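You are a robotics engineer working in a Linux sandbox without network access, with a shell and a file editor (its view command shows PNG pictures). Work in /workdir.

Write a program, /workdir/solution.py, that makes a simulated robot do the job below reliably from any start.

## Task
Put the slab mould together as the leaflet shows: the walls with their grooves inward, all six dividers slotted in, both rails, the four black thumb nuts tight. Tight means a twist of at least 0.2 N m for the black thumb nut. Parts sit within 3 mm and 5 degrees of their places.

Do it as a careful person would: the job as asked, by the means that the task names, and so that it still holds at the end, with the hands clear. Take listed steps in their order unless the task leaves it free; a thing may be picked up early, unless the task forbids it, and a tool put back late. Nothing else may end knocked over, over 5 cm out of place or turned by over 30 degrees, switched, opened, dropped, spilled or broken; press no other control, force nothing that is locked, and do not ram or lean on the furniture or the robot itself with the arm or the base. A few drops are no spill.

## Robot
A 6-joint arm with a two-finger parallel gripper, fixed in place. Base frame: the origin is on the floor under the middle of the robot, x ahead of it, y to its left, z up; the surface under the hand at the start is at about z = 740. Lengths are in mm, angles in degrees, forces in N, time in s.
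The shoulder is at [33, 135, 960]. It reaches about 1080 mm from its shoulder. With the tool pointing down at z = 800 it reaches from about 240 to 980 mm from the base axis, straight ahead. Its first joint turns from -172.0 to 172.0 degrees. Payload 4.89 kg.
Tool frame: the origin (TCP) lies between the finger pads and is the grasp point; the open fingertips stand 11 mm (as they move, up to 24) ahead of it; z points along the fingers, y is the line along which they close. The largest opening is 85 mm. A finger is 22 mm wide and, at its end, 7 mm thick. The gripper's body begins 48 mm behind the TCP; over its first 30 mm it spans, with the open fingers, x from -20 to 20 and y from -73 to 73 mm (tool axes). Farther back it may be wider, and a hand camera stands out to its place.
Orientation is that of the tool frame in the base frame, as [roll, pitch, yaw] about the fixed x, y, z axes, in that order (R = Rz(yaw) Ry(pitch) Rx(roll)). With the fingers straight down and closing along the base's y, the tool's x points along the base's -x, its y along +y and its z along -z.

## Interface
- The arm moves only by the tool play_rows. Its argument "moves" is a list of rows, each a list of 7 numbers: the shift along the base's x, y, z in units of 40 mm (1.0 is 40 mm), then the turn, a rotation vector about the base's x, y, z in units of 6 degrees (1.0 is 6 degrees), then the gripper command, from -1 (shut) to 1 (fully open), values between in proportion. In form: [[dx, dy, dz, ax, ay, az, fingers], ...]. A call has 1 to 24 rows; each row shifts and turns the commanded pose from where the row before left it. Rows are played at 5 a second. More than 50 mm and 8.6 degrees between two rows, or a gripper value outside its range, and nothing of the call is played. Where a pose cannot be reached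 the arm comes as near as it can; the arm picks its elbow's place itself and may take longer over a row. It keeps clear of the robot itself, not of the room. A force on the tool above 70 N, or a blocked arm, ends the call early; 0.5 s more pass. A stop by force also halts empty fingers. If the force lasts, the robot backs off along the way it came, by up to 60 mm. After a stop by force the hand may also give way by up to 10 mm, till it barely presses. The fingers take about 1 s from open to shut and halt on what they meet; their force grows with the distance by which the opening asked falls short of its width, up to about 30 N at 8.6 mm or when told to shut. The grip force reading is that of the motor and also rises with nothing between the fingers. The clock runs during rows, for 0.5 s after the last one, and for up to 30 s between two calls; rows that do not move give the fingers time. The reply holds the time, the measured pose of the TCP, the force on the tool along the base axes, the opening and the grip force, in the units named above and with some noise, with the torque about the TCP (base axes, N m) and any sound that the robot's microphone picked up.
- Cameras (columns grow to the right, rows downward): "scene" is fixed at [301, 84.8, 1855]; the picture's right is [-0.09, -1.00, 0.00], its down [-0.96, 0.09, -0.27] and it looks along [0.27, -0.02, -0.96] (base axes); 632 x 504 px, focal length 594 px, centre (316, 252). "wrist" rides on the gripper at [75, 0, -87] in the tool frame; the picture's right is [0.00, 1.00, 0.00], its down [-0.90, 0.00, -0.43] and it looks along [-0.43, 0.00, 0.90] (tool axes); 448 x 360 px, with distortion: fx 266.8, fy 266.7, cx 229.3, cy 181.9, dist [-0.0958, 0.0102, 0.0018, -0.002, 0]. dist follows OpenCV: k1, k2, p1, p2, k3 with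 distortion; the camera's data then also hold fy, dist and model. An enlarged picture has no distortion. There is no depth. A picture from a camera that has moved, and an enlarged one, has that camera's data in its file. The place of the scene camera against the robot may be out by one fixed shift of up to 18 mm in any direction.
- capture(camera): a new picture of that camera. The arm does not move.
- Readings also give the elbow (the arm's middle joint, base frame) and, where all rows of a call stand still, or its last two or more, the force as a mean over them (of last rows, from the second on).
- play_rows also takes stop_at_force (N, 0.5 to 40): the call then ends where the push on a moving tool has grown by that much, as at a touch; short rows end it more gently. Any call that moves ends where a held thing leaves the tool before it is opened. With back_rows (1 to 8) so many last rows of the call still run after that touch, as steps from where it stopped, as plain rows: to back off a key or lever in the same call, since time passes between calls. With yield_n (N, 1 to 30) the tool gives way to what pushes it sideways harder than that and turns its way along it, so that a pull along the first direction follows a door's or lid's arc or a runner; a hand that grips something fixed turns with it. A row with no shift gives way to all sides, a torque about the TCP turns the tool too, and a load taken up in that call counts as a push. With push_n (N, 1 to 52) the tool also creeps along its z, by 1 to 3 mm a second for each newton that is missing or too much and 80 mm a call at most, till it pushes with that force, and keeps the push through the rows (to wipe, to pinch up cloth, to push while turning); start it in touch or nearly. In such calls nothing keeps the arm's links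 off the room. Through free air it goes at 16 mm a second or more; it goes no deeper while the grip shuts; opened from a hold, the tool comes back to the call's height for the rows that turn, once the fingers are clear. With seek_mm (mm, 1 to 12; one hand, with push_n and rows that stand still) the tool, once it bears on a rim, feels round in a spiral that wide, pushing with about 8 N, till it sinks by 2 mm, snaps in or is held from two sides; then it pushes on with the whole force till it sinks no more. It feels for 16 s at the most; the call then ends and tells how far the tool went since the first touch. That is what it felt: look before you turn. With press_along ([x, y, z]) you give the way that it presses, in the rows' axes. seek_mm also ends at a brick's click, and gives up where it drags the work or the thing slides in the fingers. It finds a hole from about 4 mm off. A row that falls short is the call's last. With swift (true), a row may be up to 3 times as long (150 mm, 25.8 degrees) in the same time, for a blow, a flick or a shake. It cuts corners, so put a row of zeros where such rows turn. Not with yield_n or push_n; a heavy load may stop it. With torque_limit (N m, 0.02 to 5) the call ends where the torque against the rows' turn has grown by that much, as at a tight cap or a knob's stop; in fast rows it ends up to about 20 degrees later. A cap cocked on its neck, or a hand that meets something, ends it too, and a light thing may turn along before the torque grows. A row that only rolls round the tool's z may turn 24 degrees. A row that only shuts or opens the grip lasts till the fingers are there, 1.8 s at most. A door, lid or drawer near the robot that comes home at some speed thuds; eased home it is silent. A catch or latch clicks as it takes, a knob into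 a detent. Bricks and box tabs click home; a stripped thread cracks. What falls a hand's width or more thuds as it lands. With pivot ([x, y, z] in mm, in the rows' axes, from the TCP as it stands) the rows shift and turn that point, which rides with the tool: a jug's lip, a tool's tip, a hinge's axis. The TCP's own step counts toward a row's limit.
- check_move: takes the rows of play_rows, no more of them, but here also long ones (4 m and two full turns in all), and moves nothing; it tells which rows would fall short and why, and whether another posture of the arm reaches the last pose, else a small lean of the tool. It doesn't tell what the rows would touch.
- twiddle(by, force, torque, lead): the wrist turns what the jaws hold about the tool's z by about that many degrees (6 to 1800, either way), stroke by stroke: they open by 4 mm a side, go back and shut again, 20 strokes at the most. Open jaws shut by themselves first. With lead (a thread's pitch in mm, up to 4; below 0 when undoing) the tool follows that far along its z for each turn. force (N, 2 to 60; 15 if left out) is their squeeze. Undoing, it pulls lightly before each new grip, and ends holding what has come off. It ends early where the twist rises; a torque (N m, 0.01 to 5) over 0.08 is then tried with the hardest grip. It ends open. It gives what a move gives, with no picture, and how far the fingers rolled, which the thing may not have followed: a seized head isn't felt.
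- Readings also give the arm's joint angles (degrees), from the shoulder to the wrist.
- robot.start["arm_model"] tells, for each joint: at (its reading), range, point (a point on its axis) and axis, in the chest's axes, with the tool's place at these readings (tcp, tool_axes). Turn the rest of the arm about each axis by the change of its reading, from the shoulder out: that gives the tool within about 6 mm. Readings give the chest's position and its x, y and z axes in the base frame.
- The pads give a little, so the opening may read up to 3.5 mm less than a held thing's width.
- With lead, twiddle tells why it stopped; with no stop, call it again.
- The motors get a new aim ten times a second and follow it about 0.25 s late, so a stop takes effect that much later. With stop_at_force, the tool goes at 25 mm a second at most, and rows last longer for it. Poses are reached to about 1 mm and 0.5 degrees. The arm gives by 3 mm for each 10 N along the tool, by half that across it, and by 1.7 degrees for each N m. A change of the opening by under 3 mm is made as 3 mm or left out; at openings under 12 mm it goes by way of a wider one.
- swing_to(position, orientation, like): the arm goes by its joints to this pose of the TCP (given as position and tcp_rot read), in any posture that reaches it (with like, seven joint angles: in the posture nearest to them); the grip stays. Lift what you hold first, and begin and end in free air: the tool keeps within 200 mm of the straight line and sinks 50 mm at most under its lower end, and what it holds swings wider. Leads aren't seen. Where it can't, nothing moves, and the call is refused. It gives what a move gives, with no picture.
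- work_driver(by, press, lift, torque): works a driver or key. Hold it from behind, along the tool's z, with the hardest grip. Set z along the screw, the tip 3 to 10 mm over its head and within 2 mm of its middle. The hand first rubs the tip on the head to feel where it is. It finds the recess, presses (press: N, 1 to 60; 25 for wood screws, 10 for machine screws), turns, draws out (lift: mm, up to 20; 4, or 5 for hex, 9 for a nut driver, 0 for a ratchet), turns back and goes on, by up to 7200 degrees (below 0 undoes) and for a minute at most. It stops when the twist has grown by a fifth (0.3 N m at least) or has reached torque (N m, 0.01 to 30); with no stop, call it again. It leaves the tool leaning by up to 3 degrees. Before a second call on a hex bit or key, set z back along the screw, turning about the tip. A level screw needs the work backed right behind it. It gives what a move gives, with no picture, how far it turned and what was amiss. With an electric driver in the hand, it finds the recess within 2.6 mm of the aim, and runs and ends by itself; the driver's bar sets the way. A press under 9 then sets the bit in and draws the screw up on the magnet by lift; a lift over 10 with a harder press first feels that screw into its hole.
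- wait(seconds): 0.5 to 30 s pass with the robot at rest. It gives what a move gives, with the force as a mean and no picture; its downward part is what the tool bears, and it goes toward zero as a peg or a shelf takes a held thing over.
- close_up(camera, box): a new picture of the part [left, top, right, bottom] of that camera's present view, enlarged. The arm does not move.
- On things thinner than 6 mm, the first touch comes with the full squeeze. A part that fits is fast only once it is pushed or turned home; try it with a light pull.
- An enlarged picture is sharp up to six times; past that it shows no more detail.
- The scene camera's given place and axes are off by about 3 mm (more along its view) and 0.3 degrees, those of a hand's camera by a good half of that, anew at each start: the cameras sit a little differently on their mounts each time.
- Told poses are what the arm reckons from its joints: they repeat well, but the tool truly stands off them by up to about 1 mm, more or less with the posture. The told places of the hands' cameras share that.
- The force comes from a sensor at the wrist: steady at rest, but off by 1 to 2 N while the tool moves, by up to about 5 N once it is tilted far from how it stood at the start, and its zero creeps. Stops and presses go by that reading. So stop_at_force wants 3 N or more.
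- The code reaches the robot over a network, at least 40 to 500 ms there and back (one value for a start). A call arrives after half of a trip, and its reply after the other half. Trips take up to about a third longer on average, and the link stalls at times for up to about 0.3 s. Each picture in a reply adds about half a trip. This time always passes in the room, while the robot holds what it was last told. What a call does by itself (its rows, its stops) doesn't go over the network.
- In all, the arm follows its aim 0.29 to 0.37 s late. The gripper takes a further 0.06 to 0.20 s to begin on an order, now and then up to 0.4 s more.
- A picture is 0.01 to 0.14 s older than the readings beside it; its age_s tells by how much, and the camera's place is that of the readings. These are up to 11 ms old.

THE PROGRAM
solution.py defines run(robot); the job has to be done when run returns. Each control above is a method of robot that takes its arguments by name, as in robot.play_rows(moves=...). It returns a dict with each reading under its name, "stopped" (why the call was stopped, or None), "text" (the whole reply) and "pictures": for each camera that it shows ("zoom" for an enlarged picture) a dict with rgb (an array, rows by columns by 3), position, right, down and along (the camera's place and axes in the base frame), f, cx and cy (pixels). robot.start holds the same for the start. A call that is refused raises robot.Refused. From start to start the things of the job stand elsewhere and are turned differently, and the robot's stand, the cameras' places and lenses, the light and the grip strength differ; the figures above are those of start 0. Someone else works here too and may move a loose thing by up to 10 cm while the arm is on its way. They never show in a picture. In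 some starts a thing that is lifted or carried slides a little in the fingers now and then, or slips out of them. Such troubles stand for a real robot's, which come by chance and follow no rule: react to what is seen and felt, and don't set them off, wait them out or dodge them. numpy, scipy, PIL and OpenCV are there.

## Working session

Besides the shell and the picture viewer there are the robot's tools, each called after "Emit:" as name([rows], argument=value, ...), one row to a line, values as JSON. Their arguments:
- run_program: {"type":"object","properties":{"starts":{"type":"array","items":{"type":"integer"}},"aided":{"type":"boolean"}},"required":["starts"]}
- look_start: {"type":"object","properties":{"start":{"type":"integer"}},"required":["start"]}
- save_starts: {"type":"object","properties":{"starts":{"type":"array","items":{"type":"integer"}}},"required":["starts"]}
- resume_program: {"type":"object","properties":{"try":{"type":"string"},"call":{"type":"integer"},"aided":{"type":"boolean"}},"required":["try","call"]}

Start 0 reads:
clock: 0.0
position: [441.0, 211.5, 1079.4]
tcp_rot: [180.0, 0.1, -179.9]
force: [0.0, 0.0, 0.0]
torque: [0.0, 0.0, 0.0]
grip_width: 85.3
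grasp_force: 0.0
joint angles: [11.2, -9.9, 0.0, 108.3, 98.5, 90.0, 11.1]
elbow: [-13.1, -7.0, 1379.1]
chest position: [0.1, -0.0, 959.8]
chest axes: [[1.0, 0.0, 0.0], [0.0, 1.0, 0.0], [0.0, 0.0, 1.0]]
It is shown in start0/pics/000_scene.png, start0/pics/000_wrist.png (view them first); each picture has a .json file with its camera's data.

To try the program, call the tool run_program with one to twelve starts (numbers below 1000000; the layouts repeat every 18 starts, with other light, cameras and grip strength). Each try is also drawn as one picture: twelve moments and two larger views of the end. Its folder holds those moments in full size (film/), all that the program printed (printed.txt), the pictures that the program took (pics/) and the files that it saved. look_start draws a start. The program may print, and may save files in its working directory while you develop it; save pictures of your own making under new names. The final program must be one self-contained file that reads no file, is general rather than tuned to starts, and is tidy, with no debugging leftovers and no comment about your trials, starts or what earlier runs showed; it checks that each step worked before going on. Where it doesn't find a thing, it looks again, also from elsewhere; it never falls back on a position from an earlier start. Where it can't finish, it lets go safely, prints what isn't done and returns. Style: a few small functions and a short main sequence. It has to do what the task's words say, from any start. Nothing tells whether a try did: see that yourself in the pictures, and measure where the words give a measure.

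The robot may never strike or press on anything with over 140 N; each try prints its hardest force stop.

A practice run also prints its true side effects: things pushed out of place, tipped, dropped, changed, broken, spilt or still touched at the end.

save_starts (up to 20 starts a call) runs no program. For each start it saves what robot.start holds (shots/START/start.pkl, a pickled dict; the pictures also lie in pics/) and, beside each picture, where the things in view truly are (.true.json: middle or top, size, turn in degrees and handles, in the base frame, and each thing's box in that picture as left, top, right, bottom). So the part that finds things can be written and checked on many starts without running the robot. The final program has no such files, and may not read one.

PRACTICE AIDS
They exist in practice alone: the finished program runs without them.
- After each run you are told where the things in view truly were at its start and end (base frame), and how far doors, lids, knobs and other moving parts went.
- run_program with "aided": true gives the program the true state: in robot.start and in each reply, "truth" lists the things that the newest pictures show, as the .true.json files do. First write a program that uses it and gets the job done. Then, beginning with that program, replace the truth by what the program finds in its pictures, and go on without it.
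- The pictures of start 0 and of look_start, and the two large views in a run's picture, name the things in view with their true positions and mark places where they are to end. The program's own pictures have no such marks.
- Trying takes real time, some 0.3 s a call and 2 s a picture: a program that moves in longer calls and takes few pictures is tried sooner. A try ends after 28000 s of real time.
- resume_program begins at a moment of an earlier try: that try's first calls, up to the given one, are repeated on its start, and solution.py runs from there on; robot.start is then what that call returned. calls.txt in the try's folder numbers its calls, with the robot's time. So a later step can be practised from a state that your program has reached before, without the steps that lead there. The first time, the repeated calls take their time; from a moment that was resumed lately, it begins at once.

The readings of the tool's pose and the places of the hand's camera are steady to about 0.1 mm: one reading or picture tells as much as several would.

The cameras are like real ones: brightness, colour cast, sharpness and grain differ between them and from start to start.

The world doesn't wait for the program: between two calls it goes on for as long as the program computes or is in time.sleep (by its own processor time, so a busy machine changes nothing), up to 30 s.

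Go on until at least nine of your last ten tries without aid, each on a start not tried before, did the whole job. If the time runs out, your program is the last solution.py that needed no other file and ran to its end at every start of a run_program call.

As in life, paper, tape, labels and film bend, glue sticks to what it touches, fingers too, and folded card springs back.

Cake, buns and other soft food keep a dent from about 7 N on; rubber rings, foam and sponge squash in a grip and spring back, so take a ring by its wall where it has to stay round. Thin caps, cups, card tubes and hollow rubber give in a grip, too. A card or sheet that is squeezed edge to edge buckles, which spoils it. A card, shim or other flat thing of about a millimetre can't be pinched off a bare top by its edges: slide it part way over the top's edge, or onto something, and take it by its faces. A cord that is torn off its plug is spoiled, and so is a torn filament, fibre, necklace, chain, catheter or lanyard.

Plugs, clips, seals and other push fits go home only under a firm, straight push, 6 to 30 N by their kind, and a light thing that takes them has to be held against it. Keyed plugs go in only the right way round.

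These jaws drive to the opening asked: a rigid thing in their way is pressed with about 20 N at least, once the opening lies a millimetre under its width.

```bash
cd /workdir && ls -laR . | head -50 && cat start0/pics/*.json | head -150; nproc; free -g; python3 -c "import cv2, scipy, numpy; print(cv2.__version__, scipy.__version__, numpy.__version__)"
```

```text
.:
total 16
drwxr-xr-x  4 agent agent 4096 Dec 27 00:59 .
drwxr-xr-x 22 root  root  4096 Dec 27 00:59 ..
drwxr-xr-x  2 agent agent 4096 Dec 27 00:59 pics
drwxr-xr-x  3 agent agent 4096 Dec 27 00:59 start0

./pics:
total 8
drwxr-xr-x 2 agent agent 4096 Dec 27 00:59 .
drwxr-xr-x 4 agent agent 4096 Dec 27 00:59 ..

./start0:
total 12
drwxr-xr-x 3 agent agent 4096 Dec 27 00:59 .
drwxr-xr-x 4 agent agent 4096 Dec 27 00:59 ..
drwxr-xr-x 2 agent agent 4096 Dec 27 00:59 pics

./start0/pics:
total 692
drwxr-xr-x 2 agent agent   4096 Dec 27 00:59 .
drwxr-xr-x 3 agent agent   4096 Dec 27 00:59 ..
-rw-r--r-- 1 agent agent    196 Jan  1  1970 000_scene.json
-rw-r--r-- 1 agent agent 456075 Jan  1  1970 000_scene.png
-rw-r--r-- 1 agent agent    272 Jan  1  1970 000_wrist.json
-rw-r--r-- 1 agent agent 229854 Jan  1  1970 000_wrist.png
{"position": [301.0, 84.8, 1855.0], "right": [-0.0928, -0.9957, 0.0], "down": [-0.9593, 0.0894, -0.2677], "along": [0.2665, -0.0248, -0.9635], "f": 594.3, "cx": 316.0, "cy": 252.0, "age_s": 0.095}{"position": [366.5, 211.7, 1166.8], "right": [-0.0017, 1.0, -0.0005], "down": [0.9027, 0.0018, 0.4302], "along": [0.4302, 0.0003, -0.9027], "f": 266.8, "cx": 229.3, "cy": 181.9, "fy": 266.7, "dist": [-0.0958, 0.0102, 0.0018, -0.002, 0], "model": "radial", "age_s": 0.105}2
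               total        used        free      shared  buff/cache   available
Mem:               3           0           3           0           0           3
Swap:              0           0           0
4.12.0 1.16.1 2.3.5
```

View /workdir/start0/pics/000_scene.png

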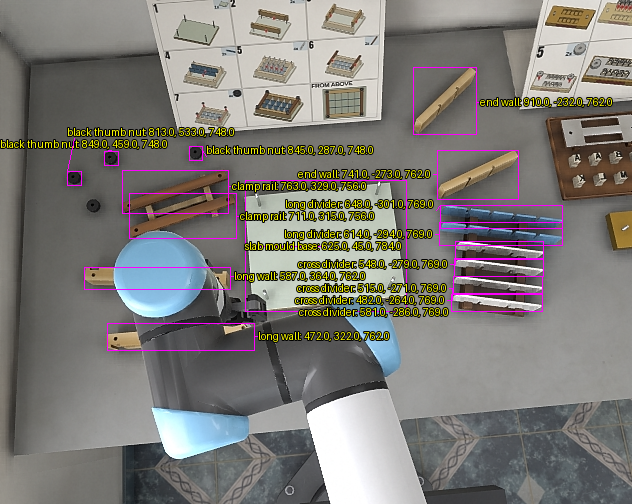

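View /workdir/start0/pics/000_wrist.png

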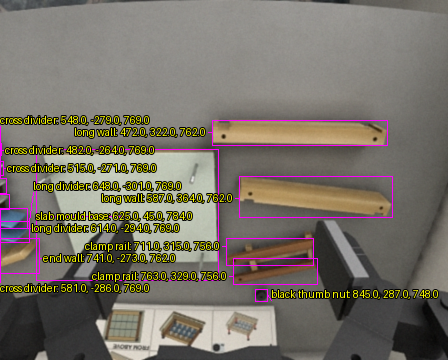

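Emit:
save_starts(starts=[0,1,2,3,4,5,6,7,8,9,10,11,12,13,14,15,16,17])

```text
shots/0: start.pkl, pics/000_scene.true.json, pics/000_wrist.true.json
shots/1: start.pkl, pics/000_scene.true.json, pics/000_wrist.true.json
shots/2: start.pkl, pics/000_scene.true.json, pics/000_wrist.true.json
shots/3: start.pkl, pics/000_scene.true.json, pics/000_wrist.true.json
shots/4: start.pkl, pics/000_scene.true.json, pics/000_wrist.true.json
shots/5: start.pkl, pics/000_scene.true.json, pics/000_wrist.true.json
shots/6: start.pkl, pics/000_scene.true.json, pics/000_wrist.true.json
shots/7: start.pkl, pics/000_scene.true.json, pics/000_wrist.true.json
shots/8: start.pkl, pics/000_scene.true.json, pics/000_wrist.true.json
shots/9: start.pkl, pics/000_scene.true.json, pics/000_wrist.true.json
shots/10: start.pkl, pics/000_scene.true.json, pics/000_wrist.true.json
shots/11: start.pkl, pics/000_scene.true.json, pics/000_wrist.true.json
shots/12: start.pkl, pics/000_scene.true.json, pics/000_wrist.true.json
shots/13: start.pkl, pics/000_scene.true.json, pics/000_wrist.true.json
shots/14: start.pkl, pics/000_scene.true.json, pics/000_wrist.true.json
shots/15: start.pkl, pics/000_scene.true.json, pics/000_wrist.true.json
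shots/16: start.pkl, pics/000_scene.true.json, pics/000_wrist.true.json
shots/17: start.pkl, pics/000_scene.true.json, pics/000_wrist.true.json
```

Emit:
look_start(start=1)

```text
clock: 0.0
position: [643.1, 17.5, 1045.9]
tcp_rot: [180.0, 0.0, -180.0]
force: [0.0, 0.0, 0.0]
torque: [0.0, 0.0, 0.0]
grip_width: 85.3
grasp_force: 0.0
joint angles: [-11.6, 11.7, 0.0, 91.3, 103.0, 90.0, -11.6]
elbow: [146.0, -10.0, 1376.0]
chest position: [-0.2, 0.0, 960.0]
chest axes: [[1.0, 0.0004, 0.0], [-0.0004, 1.0, 0.0], [0.0, 0.0, 1.0]]
pictures: runs/002_start1/pics/000_scene.png, runs/002_start1/pics/000_wrist.png
```

```bash
cd /workdir && ls -R shots/0 runs; cat shots/0/pics/000_scene.true.json | python3 -m json.tool --compact | sed 's/},{/},\n{/g'; python3 -c "
import pickle
d=pickle.load(open('shots/0/start.pkl','rb'))
for k,v in d.items():
    if k=='pictures':
        for c,p in v.items(): print(c,{a:(b if a!='rgb' else b.shape) for a,b in p.items()})
    else: print(k,':',v)
"
```

```text
runs:
002_start1

runs/002_start1:
pics

runs/002_start1/pics:
000_scene.json
000_scene.png
000_wrist.json
000_wrist.png

shots/0:
pics
start.pkl

shots/0/pics:
000_scene.json
000_scene.png
000_scene.true.json
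000_wrist.json
000_wrist.png
000_wrist.true.json
{"time_s":0.0,"things":[{"name":"slab mould base","centre":[625.0,45.0,784.0],"size":[290.0,230.0,88.0],"yaw":91.0,"tilt":0,"foot_top_z":[740.0,828.0],"box":[245,180,406,311]},
{"name":"long wall","centre":[472.0,322.0,762.0],"size":[264.0,24.0,45.0],"yaw":-90.0,"tilt":0,"foot_top_z":[740.0,785.0],"box":[107,323,254,350]},
{"name":"end wall","centre":[741.0,-273.0,762.0],"size":[166.0,16.0,45.0],"yaw":-69.0,"tilt":0,"foot_top_z":[740.0,785.0],"box":[437,150,518,199]},
{"name":"long divider","centre":[614.0,-294.0,769.0],"size":[224.0,4.0,44.0],"yaw":-103.0,"tilt":0,"foot_top_z":[747.0,791.0],"box":[439,222,562,245]},
{"name":"clamp rail","centre":[711.0,315.0,756.0],"size":[212.0,20.0,9.0],"yaw":-75.0,"tilt":0,"foot_top_z":[752.0,761.0],"box":[129,193,236,238]},
{"name":"long wall","centre":[587.0,364.0,762.0],"size":[264.0,24.0,45.0],"yaw":83.0,"tilt":0,"foot_top_z":[740.0,785.0],"box":[84,267,230,289]},
{"name":"end wall","centre":[910.0,-232.0,762.0],"size":[166.0,16.0,45.0],"yaw":-50.0,"tilt":0,"foot_top_z":[740.0,785.0],"box":[413,67,476,134]},
{"name":"long divider","centre":[648.0,-301.0,769.0],"size":[224.0,4.0,44.0],"yaw":-103.0,"tilt":0,"foot_top_z":[747.0,791.0],"box":[440,205,562,228]},
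{"name":"clamp rail","centre":[763.0,329.0,756.0],"size":[212.0,20.0,9.0],"yaw":-75.0,"tilt":0,"foot_top_z":[752.0,761.0],"box":[122,170,228,213]},
{"name":"cross divider","centre":[482.0,-264.0,769.0],"size":[156.0,4.0,44.0],"yaw":-103.0,"tilt":0,"foot_top_z":[747.0,791.0],"box":[451,294,542,311]},
{"name":"cross divider","centre":[515.0,-271.0,769.0],"size":[156.0,4.0,44.0],"yaw":-103.0,"tilt":0,"foot_top_z":[747.0,791.0],"box":[453,276,542,293]},
{"name":"cross divider","centre":[548.0,-279.0,769.0],"size":[156.0,4.0,44.0],"yaw":-103.0,"tilt":0,"foot_top_z":[747.0,791.0],"box":[454,258,543,276]},
{"name":"cross divider","centre":[581.0,-286.0,769.0],"size":[156.0,4.0,44.0],"yaw":-103.0,"tilt":0,"foot_top_z":[747.0,791.0],"box":[455,241,543,259]},
{"name":"black thumb nut","centre":[849.0,459.0,748.0],"size":[26.0,26.0,16.0],"yaw":-30.0,"tilt":0,"foot_top_z":[740.0,756.0],"box":[104,151,118,165]},
{"name":"black thumb nut","centre":[813.0,533.0,748.0],"size":[26.0,26.0,16.0],"yaw":155.0,"tilt":0,"foot_top_z":[740.0,756.0],"box":[67,171,81,185]},
{"name":"black thumb nut","centre":[845.0,287.0,748.0],"size":[26.0,26.0,16.0],"yaw":120.0,"tilt":0,"foot_top_z":[740.0,756.0],"box":[189,146,202,160]}]}
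stopped : None
text : clock: 0.0
position: [441.0, 211.5, 1079.4]
tcp_rot: [180.0, 0.1, -179.9]
force: [0.0, 0.0, 0.0]
torque: [0.0, 0.0, 0.0]
grip_width: 85.3
grasp_force: 0.0
joint angles: [11.2, -9.9, 0.0, 108.3, 98.5, 90.0, 11.1]
elbow: [-13.1, -7.0, 1379.1]
chest position: [0.1, -0.0, 959.8]
chest axes: [[1.0, 0.0, 0.0], [0.0, 1.0, 0.0], [0.0, 0.0, 1.0]]
clock : 0.0
position : [441.0, 211.5, 1079.4]
tcp_rot : [180.0, 0.1, -179.9]
force : [0.0, 0.0, 0.0]
torque : [0.0, 0.0, 0.0]
grip_width : 85.3
grasp_force : 0.0
joint angles : [11.2, -9.9, 0.0, 108.3, 98.5, 90.0, 11.1]
elbow : [-13.1, -7.0, 1379.1]
chest position : [0.1, -0.0, 959.8]
chest axes : [[1.0, 0.0, 0.0], [0.0, 1.0, 0.0], [0.0, 0.0, 1.0]]
scene {'position': array([ 301. ,   84.8, 1855. ]), 'right': array([-0.0928, -0.9957,  0.    ]), 'down': array([-0.9593,  0.0894, -0.2677]), 'along': array([ 0.2665, -0.0248, -0.9635]), 'f': 594.3, 'cx': 316.0, 'cy': 252.0, 'age_s': 0.095, 'rgb': (504, 632, 3)}
wrist {'position': array([ 366.5,  211.7, 1166.8]), 'right': array([-1.7e-03,  1.0e+00, -5.0e-04]), 'down': array([0.9027, 0.0018, 0.4302]), 'along': array([ 4.302e-01,  3.000e-04, -9.027e-01]), 'f': 266.8, 'cx': 229.3, 'cy': 181.9, 'fy': 266.7, 'dist': array([-0.0958,  0.0102,  0.0018, -0.002 ,  0.    ]), 'model': 'radial', 'age_s': 0.105, 'rgb': (360, 448, 3)}
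arm_model : {'at': [11.16, -9.92, 0.0, 108.34, 98.47, 90.03, 11.1], 'range': [[-170.0, 170.0], [-95.0, 112.0], [0.0, 0.0], [2.0, 164.0], [-66.0, 273.0], [-170.0, 170.0], [-175.0, 175.0]], 'point': [[60.0, 0.0, 0.0], [33.3, 135.4, 0.0], [33.3, 135.4, 0.0], [-13.2, -7.3, 418.6], [367.3, 67.7, 361.2], [342.7, 192.3, 361.2], [440.9, 211.6, 261.3]], 'axis': [[0.0, 0.0, 1.0], [-0.1935, 0.9811, 0.0], [0.0, 0.0, 0.0], [-0.1935, 0.9811, 0.0], [0.1935, -0.9811, 0.0], [-0.9811, -0.1935, -0.0008], [0.0009, -0.0003, -1.0]], 'slides': [False, False, False, False, False, False, False], 'tcp': [441.0, 211.6, 119.3], 'tool_axes': [[-1.0, -0.001, -0.0009], [-0.001, 1.0, -0.0003], [0.0009, -0.0003, -1.0]]}
```

View /workdir/runs/002_start1/pics/000_scene.png

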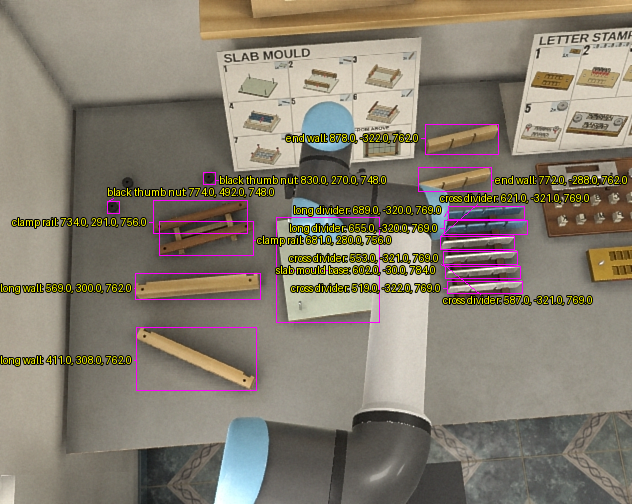

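```bash
cd /workdir && mkdir -p tmp && cat > tmp/mont.py <<'E'
import pickle,numpy as np,cv2
for g in range(3):
    ims=[]
    for s in range(g*6,g*6+6):
        d=pickle.load(open(f'shots/{s}/start.pkl','rb'))
        im=d['pictures']['scene']['rgb'][...,::-1].copy()
        im=cv2.resize(im,(632,504))
        cv2.putText(im,str(s),(5,30),0,1,(0,0,255),2)
        ims.append(im)
    cv2.imwrite(f'tmp/m{g}.png',np.vstack([np.hstack(ims[:3]),np.hstack(ims[3:])]))
import json
for s in range(18):
    d=pickle.load(open(f'shots/{s}/start.pkl','rb'))
    p=d['pictures']['scene']
    print(s,d['position'],d['tcp_rot'],'cam',p['position'],p['along'],p['f'],p['rgb'].shape, d['pictures']['wrist']['f'],d['pictures']['wrist']['rgb'].shape, d['arm_model']['point'][1],d['chest position'])
E
python3 tmp/mont.py
```

```text
0 [441.0, 211.5, 1079.4] [180.0, 0.1, -179.9] cam [ 301.    84.8 1855. ] [ 0.2665 -0.0248 -0.9635] 594.3 (504, 632, 3) 266.8 (360, 448, 3) [33.3, 135.4, 0.0] [0.1, -0.0, 959.8]
1 [643.1, 17.5, 1045.9] [180.0, 0.0, -180.0] cam [ 175.4   60.2 2217.5] [ 0.2912 -0.0209 -0.9564] 692.4 (504, 632, 3) 266.8 (360, 448, 3) [87.7, 135.2, 0.0] [-0.2, 0.0, 960.0]
2 [185.8, -456.3, 1022.5] [179.9, 0.0, -179.9] cam [ 317.5 -239.6 1863.7] [ 0.1884  0.0138 -0.982 ] 562.8 (504, 632, 3) 266.8 (360, 448, 3) [198.0, -2.6, 0.0] [-0.0, 0.0, 960.0]
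3 [468.1, -75.7, 1054.4] [-179.9, 0.1, -180.0] cam [ 390.8    7.4 2239.5] [ 0.1707 -0.1907 -0.9667] 692.4 (504, 632, 3) 266.8 (360, 448, 3) [127.6, 120.3, 0.0] [0.0, -0.1, 960.0]
4 [190.4, -435.4, 1040.4] [-180.0, 0.0, -180.0] cam [ 106.4 -178.8 2192.9] [ 0.3124 -0.0095 -0.9499] 692.4 (504, 632, 3) 266.8 (360, 448, 3) [198.0, -1.1, 0.0] [0.0, 0.2, 960.0]
5 [553.1, 137.3, 1039.4] [-179.8, 0.0, -180.0] cam [ 323.6 -237.7 1880.2] [ 0.2073  0.0111 -0.9782] 541.1 (504, 632, 3) 266.8 (360, 448, 3) [58.9, 138.0, 0.0] [-0.0, 0.1, 960.1]
6 [555.0, 75.3, 1068.4] [180.0, 0.0, 179.9] cam [ 288.9 -640.4 1719.4] [ 0.2927  0.404  -0.8666] 567.5 (504, 632, 3) 266.8 (360, 448, 3) [76.5, 137.0, 0.0] [-0.0, 0.1, 960.2]
7 [160.8, -405.1, 1057.8] [179.9, 0.0, 180.0] cam [ 266.9 -225.1 1847.1] [ 0.2978  0.0487 -0.9534] 554.8 (504, 632, 3) 266.8 (360, 448, 3) [197.5, -11.4, 0.0] [0.1, -0.1, 960.0]
8 [467.9, -97.8, 1031.0] [-180.0, -0.1, 179.9] cam [ 110.3   58.2 2161. ] [ 0.2999 -0.0883 -0.9499] 692.4 (504, 632, 3) 266.8 (360, 448, 3) [133.4, 116.9, 0.0] [-0.0, 0.1, 959.9]
9 [427.7, -379.1, 1036.8] [-180.0, 0.0, 179.9] cam [ 252.2  135.  1875.1] [ 0.2085 -0.1701 -0.9631] 471.8 (504, 632, 3) 266.8 (360, 448, 3) [180.2, 67.8, 0.0] [-0.1, 0.1, 960.0]
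10 [514.3, -108.8, 1050.2] [179.9, -0.1, -179.9] cam [ 294.7  -94.5 1897.3] [ 0.1322  0.0133 -0.9911] 525.4 (504, 632, 3) 266.8 (360, 448, 3) [129.4, 119.3, 0.0] [-0.0, -0.1, 959.8]
11 [548.8, -135.1, 1034.3] [-180.0, 0.0, -180.0] cam [ 117.5  753.3 1565.3] [ 0.3911 -0.5257 -0.7555] 504.8 (504, 632, 3) 266.8 (360, 448, 3) [130.7, 118.5, 0.0] [-0.1, 0.1, 959.9]
12 [490.5, -263.2, 1050.1] [-180.0, 0.0, -180.0] cam [ 383.5 -839.9 1453.6] [ 0.2625  0.7064 -0.6574] 586.4 (504, 632, 3) 266.8 (360, 448, 3) [160.7, 94.4, 0.0] [-0.0, -0.0, 960.1]
13 [414.5, -264.1, 1003.7] [180.0, 0.0, -180.0] cam [ 340.3 -504.5 1731.7] [ 0.2848  0.3649 -0.8864] 609.3 (504, 632, 3) 266.8 (360, 448, 3) [172.1, 80.5, 0.0] [0.0, -0.2, 960.0]
14 [459.6, -252.1, 1017.8] [-180.0, 0.0, -180.0] cam [ 311.9 -141.7 1844.3] [ 0.2361 -0.0681 -0.9693] 532.3 (504, 632, 3) 266.8 (360, 448, 3) [163.7, 91.0, 0.0] [-0.3, -0.0, 960.0]
15 [253.4, -402.2, 994.0] [-180.0, 0.1, 180.0] cam [ 222.7 -336.3 2171.4] [ 0.2324  0.0778 -0.9695] 660.2 (504, 632, 3) 266.8 (360, 448, 3) [196.6, 19.6, 0.0] [-0.1, 0.0, 959.9]
16 [589.2, 46.7, 1019.8] [180.0, 0.0, -179.9] cam [ 167.3 -668.1 1635.3] [ 0.4769  0.3575 -0.803 ] 647.5 (504, 632, 3) 266.8 (360, 448, 3) [82.9, 136.1, 0.0] [0.1, -0.2, 960.0]
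17 [233.1, -399.5, 1097.0] [-180.0, 0.0, 179.9] cam [-176.3 -477.6 2034.5] [ 0.5155  0.0183 -0.8567] 692.4 (504, 632, 3) 266.8 (360, 448, 3) [197.4, 13.2, 0.0] [-0.1, 0.0, 960.1]
```

View /workdir/tmp/m0.png

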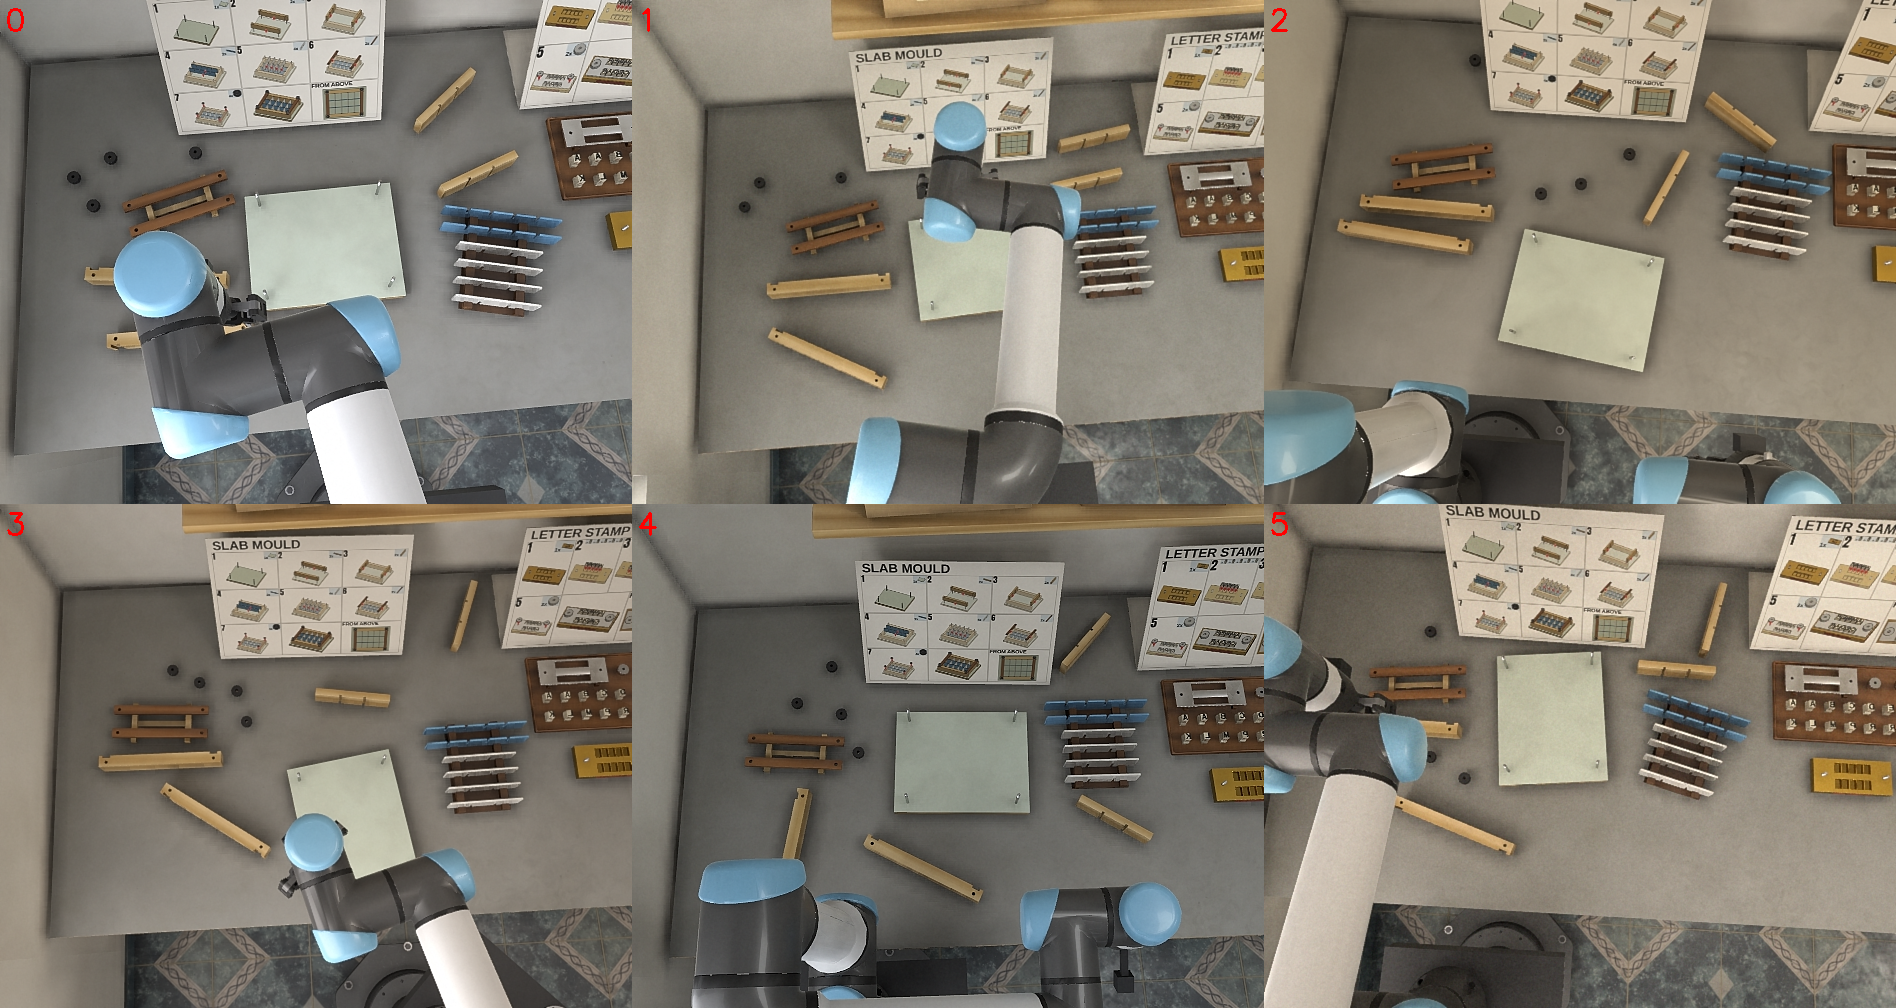

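View /workdir/tmp/m1.png

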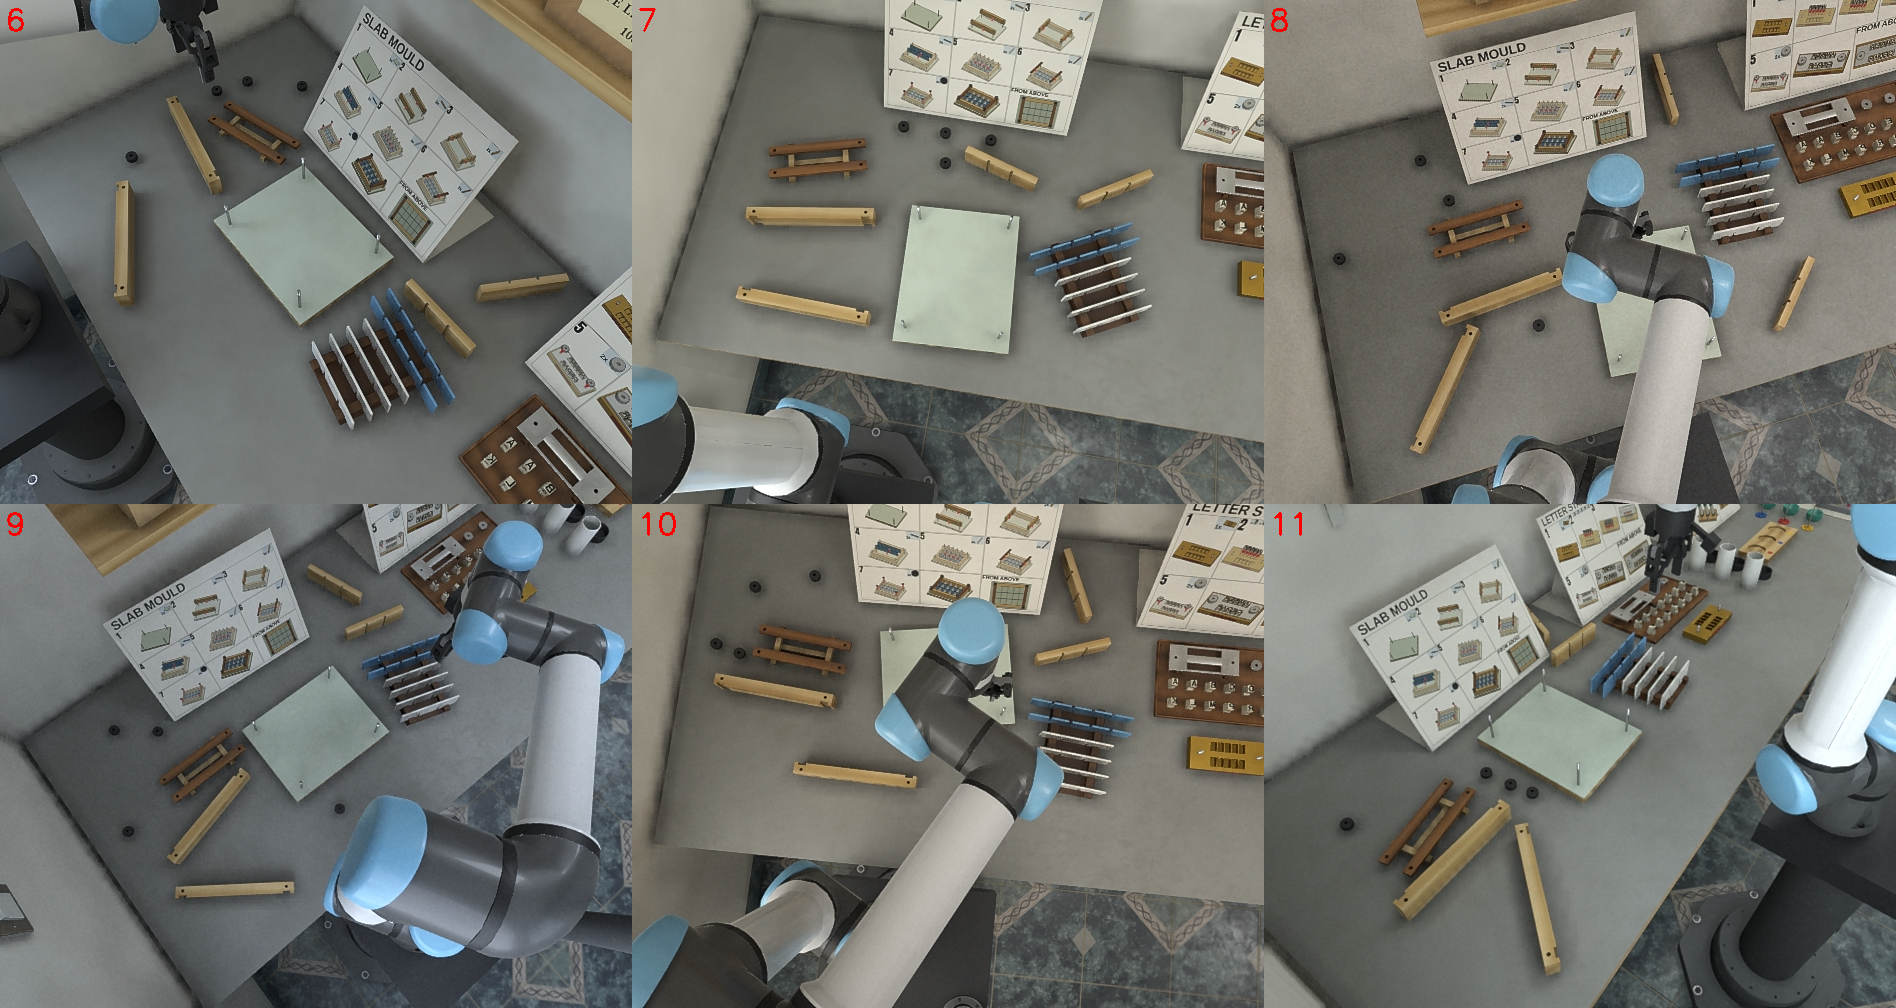

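View /workdir/tmp/m2.png

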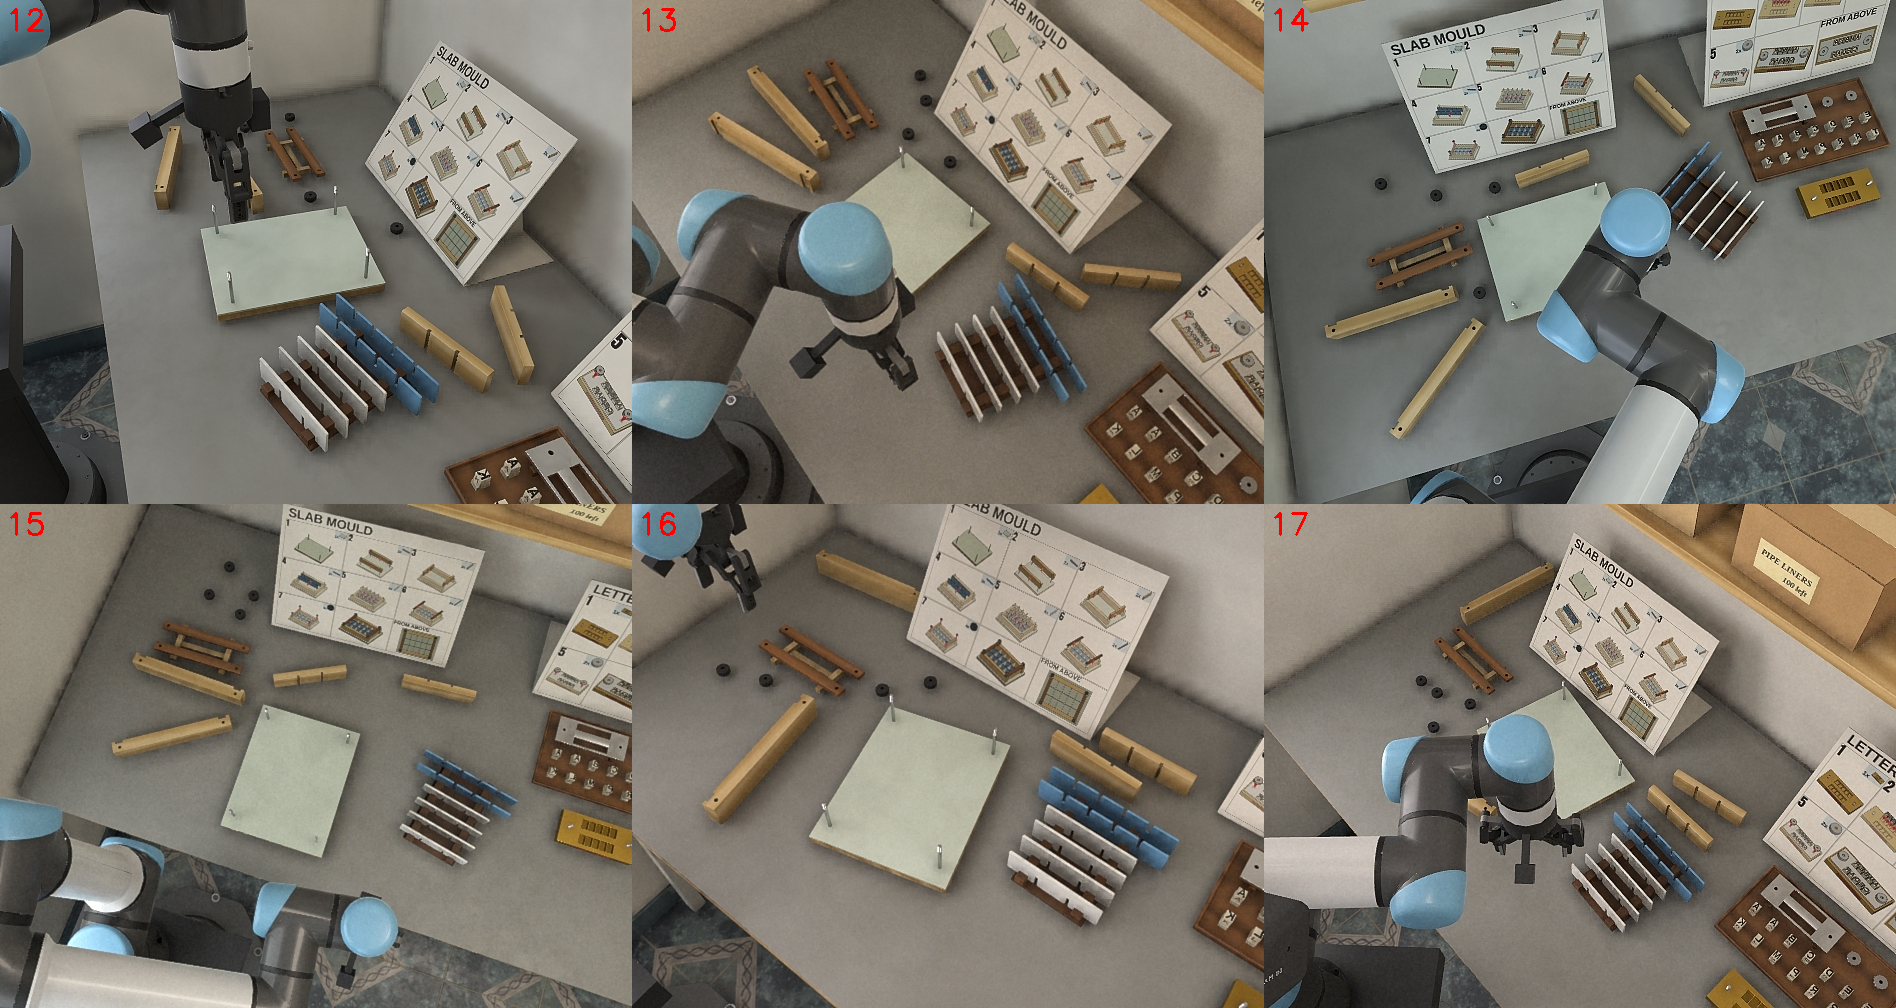

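```bash
cd /workdir && cat > tmp/lst.py <<'E'
import json
for s in range(18):
    T={}
    for c in ('scene','wrist'):
        for t in json.load(open(f'shots/{s}/pics/000_{c}.true.json'))['things']:
            T[(t['name'],tuple(t['centre']))]=t
    by={}
    for (n,c),t in T.items(): by.setdefault(n,[]).append(t)
    print(s,' | '.join(n[:9]+':'+' '.join('(%d,%d,%d)'%(t['centre'][0],t['centre'][1],t['yaw']) for t in v) for n,v in sorted(by.items())))
    if s==0: print({n:v[0]['size'] for n,v in by.items()})
    else:
        for n,v in by.items():
            for t in v:
                if n in S and (t['size']!=S[n] or t['foot_top_z']!=Z[n]): print('   diff',n,t['size'],t['foot_top_z'])
    if s==0: S={n:v[0]['size'] for n,v in by.items()}; Z={n:v[0]['foot_top_z'] for n,v in by.items()}
E
python3 tmp/lst.py
cat > solution.py <<'E'
import numpy as np
def run(robot):
    r=robot.close_up(camera='scene',box=[855-632,555-504,1075-632,690-504+40])
    print({k:v for k,v in r['pictures']['zoom'].items() if k!='rgb'}, r['pictures']['zoom']['rgb'].shape)
    x0,y0=225,60
    for i in range(2):
        for j in range(2):
            robot.close_up(camera='scene',box=[x0+i*100,y0+j*55,x0+i*100+110,y0+j*55+75])
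    robot.close_up(camera='scene',box=[400,185,530,295])
    robot.close_up(camera='scene',box=[105,185,235,295])
    robot.close_up(camera='scene',box=[225,315,360,410])
    robot.close_up(camera='scene',box=[435,280,530,350])
    r=robot.close_up(camera='wrist',box=[100,100,200,180])
    print({k:v for k,v in r['pictures']['zoom'].items() if k!='rgb'}, r['pictures']['zoom']['rgb'].shape)
    print(r['text'])
E
```

```text
0 black thu:(849,459,-30) (813,533,155) (845,287,120) | clamp rai:(711,315,-75) (763,329,-75) | cross div:(482,-264,-103) (515,-271,-103) (548,-279,-103) (581,-286,-103) | end wall:(741,-273,-69) (910,-232,-50) | long divi:(614,-294,-103) (648,-301,-103) | long wall:(472,322,-90) (587,364,83) | slab moul:(625,45,91)
{'slab mould base': [290.0, 230.0, 88.0], 'long wall': [264.0, 24.0, 45.0], 'end wall': [166.0, 16.0, 45.0], 'long divider': [224.0, 4.0, 44.0], 'clamp rail': [212.0, 20.0, 9.0], 'cross divider': [156.0, 4.0, 44.0], 'black thumb nut': [26.0, 26.0, 16.0]}
1 black thu:(774,492,95) (830,270,-161) (783,55,-3) | clamp rai:(681,280,-78) (734,291,-78) | cross div:(519,-322,-89) (553,-321,-89) (587,-321,-89) (621,-321,-89) | end wall:(772,-288,-81) (878,-322,-80) | long divi:(655,-320,-89) (689,-320,-89) | long wall:(411,308,62) (569,300,91) | slab moul:(602,-30,-87)
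2 black thu:(944,39,35) (652,-130,99) (752,-309,-80) | clamp rai:(668,73,-78) (721,85,-78) | cross div:(571,-588,-97) (605,-591,-97) (638,-595,-97) (672,-599,-97) | end wall:(834,-536,53) (679,-387,-25) | long divi:(706,-603,-97) (740,-607,-97) | long wall:(537,133,85) (601,96,89) | slab moul:(439,-231,-98)
3 black thu:(876,-271,-180) (810,-233,-137) (954,-229,88) | clamp rai:(933,-83,-138) (969,-123,-138) | cross div:(296,-440,-134) (320,-463,-134) (345,-487,-134) (369,-510,-134) | end wall:(668,-431,-144) (606,-757,114) | long divi:(394,-534,-134) (418,-557,-134) | long wall:(702,-23,-170) (882,-40,44) | slab moul:(480,-217,144)
4 black thu:(732,139,-111) (820,63,-93) (608,1,-11) | clamp rai:(587,142,-94) (641,138,-94) | cross div:(525,-526,-91) (559,-526,-91) (593,-527,-91) (627,-527,-91) | end wall:(435,-542,-122) (851,-522,138) | long divi:(661,-527,-91) (695,-528,-91) | long wall:(345,-136,62) (391,137,170) | slab moul:(578,-226,-92)
5 black thu:(752,373,-121) (835,131,-172) (505,21,146) | clamp rai:(683,141,-85) (737,146,-85) | cross div:(518,-425,-105) (550,-433,-105) (583,-442,-105) (616,-451,-105) | end wall:(769,-421,-92) (892,-501,-14) | long divi:(649,-460,-105) (682,-469,-105) | long wall:(403,28,-109) (606,171,89) | slab moul:(649,-155,-174)
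6 black thu:(850,200,1) (678,305,95) (753,289,130) | clamp rai:(652,134,-72) (704,150,-72) | cross div:(477,-428,-100) (511,-434,-100) (544,-440,-100) (578,-446,-100) | end wall:(709,-439,-88) (878,-484,153) | long divi:(611,-452,-100) (644,-458,-100) | long wall:(316,45,-116) (550,184,81) | slab moul:(606,-152,93)
7 black thu:(813,-128,178) (888,-20,11) (885,-219,-140) | clamp rai:(751,143,-75) (803,157,-75) | cross div:(521,-511,-63) (551,-495,-63) (581,-480,-63) (611,-464,-63) | end wall:(803,-496,-59) (813,-249,-108) | long divi:(642,-449,-63) (672,-433,-63) | long wall:(639,129,-81) (448,99,88) | slab moul:(561,-196,3)
8 black thu:(692,426,-128) (871,209,171) (758,169,-71) | clamp rai:(645,121,-89) (699,122,-89) | cross div:(504,-432,-94) (538,-434,-94) (572,-436,-94) (605,-438,-94) | end wall:(342,-476,136) (882,-374,-3) | long divi:(639,-441,-94) (673,-443,-94) | long wall:(356,265,142) (507,111,94) | slab moul:(418,-188,-6)
9 black thu:(863,287,-70) (627,400,-51) (790,204,153) | clamp rai:(620,166,-90) (674,166,-90) | cross div:(399,-361,-108) (431,-371,-108) (464,-382,-108) (496,-393,-108) | end wall:(674,-416,-104) (830,-409,-163) | long divi:(528,-404,-108) (560,-415,-108) | long wall:(355,279,-127) (530,225,103) | slab moul:(537,-104,-91)
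10 black thu:(631,407,114) (833,261,-78) (648,463,-95) | clamp rai:(627,267,-96) (680,262,-96) | cross div:(401,-353,-96) (435,-356,-96) (468,-360,-96) (502,-363,-96) | end wall:(704,-342,-71) (861,-341,-159) | long divi:(536,-367,-96) (570,-370,-96) | long wall:(549,307,-95) (379,107,89) | slab moul:(620,-68,-81)
11 black thu:(808,575,69) (680,319,70) (618,312,-9) | clamp rai:(648,475,-78) (701,486,-78) | cross div:(491,-148,-85) (525,-145,-85) (559,-141,-85) (593,-138,-85) | end wall:(790,-137,-92) (936,-144,-25) | long divi:(627,-135,-85) (660,-132,-85) | long wall:(416,471,-39) (577,501,90) | slab moul:(619,144,-179)
12 black thu:(724,85,26) (793,424,72) (673,411,-6) | clamp rai:(716,250,-90) (770,250,-90) | cross div:(522,-389,-73) (555,-380,-73) (587,-370,-73) (620,-360,-73) | end wall:(772,-374,-70) (886,-382,71) | long divi:(652,-350,-73) (685,-340,-73) | long wall:(470,286,-107) (600,213,-86) | slab moul:(620,-82,-6)
13 black thu:(754,158,34) (836,207,-36) (869,271,-135) | clamp rai:(667,322,-97) (720,315,-97) | cross div:(518,-306,-101) (552,-313,-101) (585,-319,-101) (618,-326,-101) | end wall:(754,-258,-78) (872,-351,-44) | long divi:(652,-333,-101) (685,-339,-101) | long wall:(496,290,-72) (586,347,91) | slab moul:(590,-15,-173)
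14 black thu:(772,-79,121) (789,49,-94) (552,6,-5) | clamp rai:(636,105,-83) (690,112,-83) | cross div:(529,-556,-57) (557,-537,-57) (585,-518,-57) (614,-499,-57) | end wall:(775,-213,95) (857,-490,25) | long divi:(642,-481,-57) (670,-462,-57) | long wall:(405,119,130) (557,183,92) | slab moul:(597,-175,-88)
15 black thu:(964,133,-163) (854,65,173) (910,51,-141) | clamp rai:(717,117,-89) (771,118,-89) | cross div:(472,-516,-102) (505,-524,-102) (538,-531,-102) (571,-538,-102) | end wall:(818,-431,94) (754,-144,-63) | long divi:(605,-545,-102) (638,-552,-102) | long wall:(520,100,123) (658,115,88) | slab moul:(514,-182,-179)
16 black thu:(610,186,-94) (754,-87,129) (823,-146,2) | clamp rai:(701,69,-91) (755,69,-91) | cross div:(598,-549,-91) (632,-550,-91) (666,-550,-91) (700,-551,-91) | end wall:(831,-487,86) (892,-552,-90) | long divi:(734,-551,-91) (768,-552,-91) | long wall:(512,-34,-172) (964,125,95) | slab moul:(616,-276,-166)
17 black thu:(764,-117,163) (797,-75,0) (669,-123,-38) | clamp rai:(842,-170,-136) (879,-209,-136) | cross div:(277,-498,-139) (300,-524,-139) (322,-549,-139) (344,-575,-139) | end wall:(455,-661,-136) (505,-723,-126) | long divi:(366,-601,-139) (389,-627,-139) | long wall:(519,-171,56) (1070,-255,128) | slab moul:(600,-397,-147)
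```

Emit:
run_program(starts=[4], aided=true)

```text
start 4: the program ran to its end; ended at 4 s after 10 calls; force stops 0; side effects: none; picture: runs/003_start4/film.png
truly, at the start (base frame, mm): slab mould base middle [578.0, -226.0, 784.0], turned -92.0 degrees; long wall middle [345.0, -136.0, 762.0], turned 62.0 degrees; end wall middle [435.0, -542.0, 762.0], turned -122.0 degrees; long divider middle [661.0, -527.0, 769.0], turned -91.0 degrees; clamp rail middle [587.0, 142.0, 756.0], turned -94.0 degrees; long wall middle [391.0, 137.0, 762.0], turned 170.0 degrees; end wall middle [851.0, -522.0, 762.0], turned 138.0 degrees; long divider middle [695.0, -528.0, 769.0], turned -91.0 degrees; clamp rail middle [641.0, 138.0, 756.0], turned -94.0 degrees; cross divider middle [525.0, -526.0, 769.0], turned -91.0 degrees; cross divider middle [559.0, -526.0, 769.0], turned -91.0 degrees; cross divider middle [593.0, -527.0, 769.0], turned -91.0 degrees; cross divider middle [627.0, -527.0, 769.0], turned -91.0 degrees; black thumb nut middle [732.0, 139.0, 748.0], turned -111.0 degrees; black thumb nut middle [820.0, 63.0, 748.0], turned -93.0 degrees; black thumb nut middle [608.0, 1.0, 748.0], turned -11.0 degrees
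truly, at the end (base frame, mm): slab mould base middle [578.0, -226.0, 784.0], turned -92.0 degrees; long wall middle [345.0, -136.0, 762.0], turned 62.0 degrees; end wall middle [435.0, -542.0, 762.0], turned -122.0 degrees; long divider middle [661.0, -527.0, 769.0], turned -91.0 degrees; clamp rail middle [587.0, 142.0, 756.0], turned -94.0 degrees; long wall middle [391.0, 137.0, 762.0], turned 170.0 degrees; end wall middle [851.0, -522.0, 762.0], turned 138.0 degrees; long divider middle [695.0, -528.0, 769.0], turned -91.0 degrees; clamp rail middle [641.0, 138.0, 756.0], turned -94.0 degrees; cross divider middle [525.0, -526.0, 769.0], turned -91.0 degrees; cross divider middle [559.0, -526.0, 769.0], turned -91.0 degrees; cross divider middle [593.0, -527.0, 769.0], turned -91.0 degrees; cross divider middle [627.0, -527.0, 769.0], turned -91.0 degrees; black thumb nut middle [732.0, 139.0, 748.0], turned -111.0 degrees; black thumb nut middle [820.0, 63.0, 748.0], turned -93.0 degrees; black thumb nut middle [608.0, 1.0, 748.0], turned -11.0 degrees
{'position': array([ 106.4, -178.8, 2192.9]), 'right': array([-0.0303, -0.9995,  0.    ]), 'down': array([-0.9495,  0.0287, -0.3125]), 'along': array([ 0.3124, -0.0095, -0.9499]), 'f': 1989.0, 'cx': 267.2, 'cy': 578.1, 'age_s': 0.028} (504, 632, 3)
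{'position': array([ 116.4, -435.2, 1128.1]), 'right': array([1.1e-03, 1.0e+00, 6.0e-04]), 'down': array([ 0.9017, -0.0012,  0.4324]), 'along': array([ 4.324e-01,  1.000e-04, -9.017e-01]), 'f': 1149.4, 'cx': 574.1, 'cy': 365.7, 'age_s': 0.035} (358, 448, 3)
4.31 times; it has an f, cx and cy of its own
```

```bash
cd /workdir && ls runs/003_start4 runs/003_start4/*/ && cat runs/003_start4/calls.txt && python3 -c "
import cv2,glob,numpy as np
f=sorted(glob.glob('runs/003_start4/pics/*zoom*.png'))
ims=[cv2.resize(cv2.imread(x),(632,504)) if 0 else cv2.imread(x) for x in f]
print([i.shape for i in ims])
def pad(i):
    o=np.zeros((504,632,3),np.uint8);o[:i.shape[0],:i.shape[1]]=i;return o
ims=[pad(i) for i in ims]
cv2.imwrite('tmp/a.png',np.vstack([np.hstack([ims[1],ims[3]]),np.hstack([ims[2],ims[4]])]))
cv2.imwrite('tmp/b.png',np.vstack([np.hstack(ims[5:7]),np.hstack(ims[7:9])]))
"
```

```text
runs/003_start4:
calls.txt
film
film.png
pics
printed.txt
solution.py

runs/003_start4/film/:
00_0s.png
01_0s.png
02_0s.png
03_0s.png
04_0s.png
05_0s.png
06_4s.png
07_4s.png
08_4s.png
09_4s.png
10_4s.png
11_4s.png

runs/003_start4/pics/:
000_scene.json
000_scene.png
000_wrist.json
000_wrist.png
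001_zoom.json
001_zoom.png
002_zoom.json
002_zoom.png
003_zoom.json
003_zoom.png
004_zoom.json
004_zoom.png
005_zoom.json
005_zoom.png
006_zoom.json
006_zoom.png
007_zoom.json
007_zoom.png
008_zoom.json
008_zoom.png
009_zoom.json
009_zoom.png
010_zoom.json
010_zoom.png
1 0.1 s close_up
2 0.5 s close_up
3 0.9 s close_up
4 1.3 s close_up
5 1.7 s close_up
6 2.0 s close_up
7 2.4 s close_up
8 2.8 s close_up
9 3.1 s close_up
10 3.5 s close_up
[(504, 632, 3), (504, 632, 3), (504, 632, 3), (504, 632, 3), (504, 632, 3), (504, 632, 3), (504, 632, 3), (504, 632, 3), (504, 632, 3), (358, 448, 3)]
```

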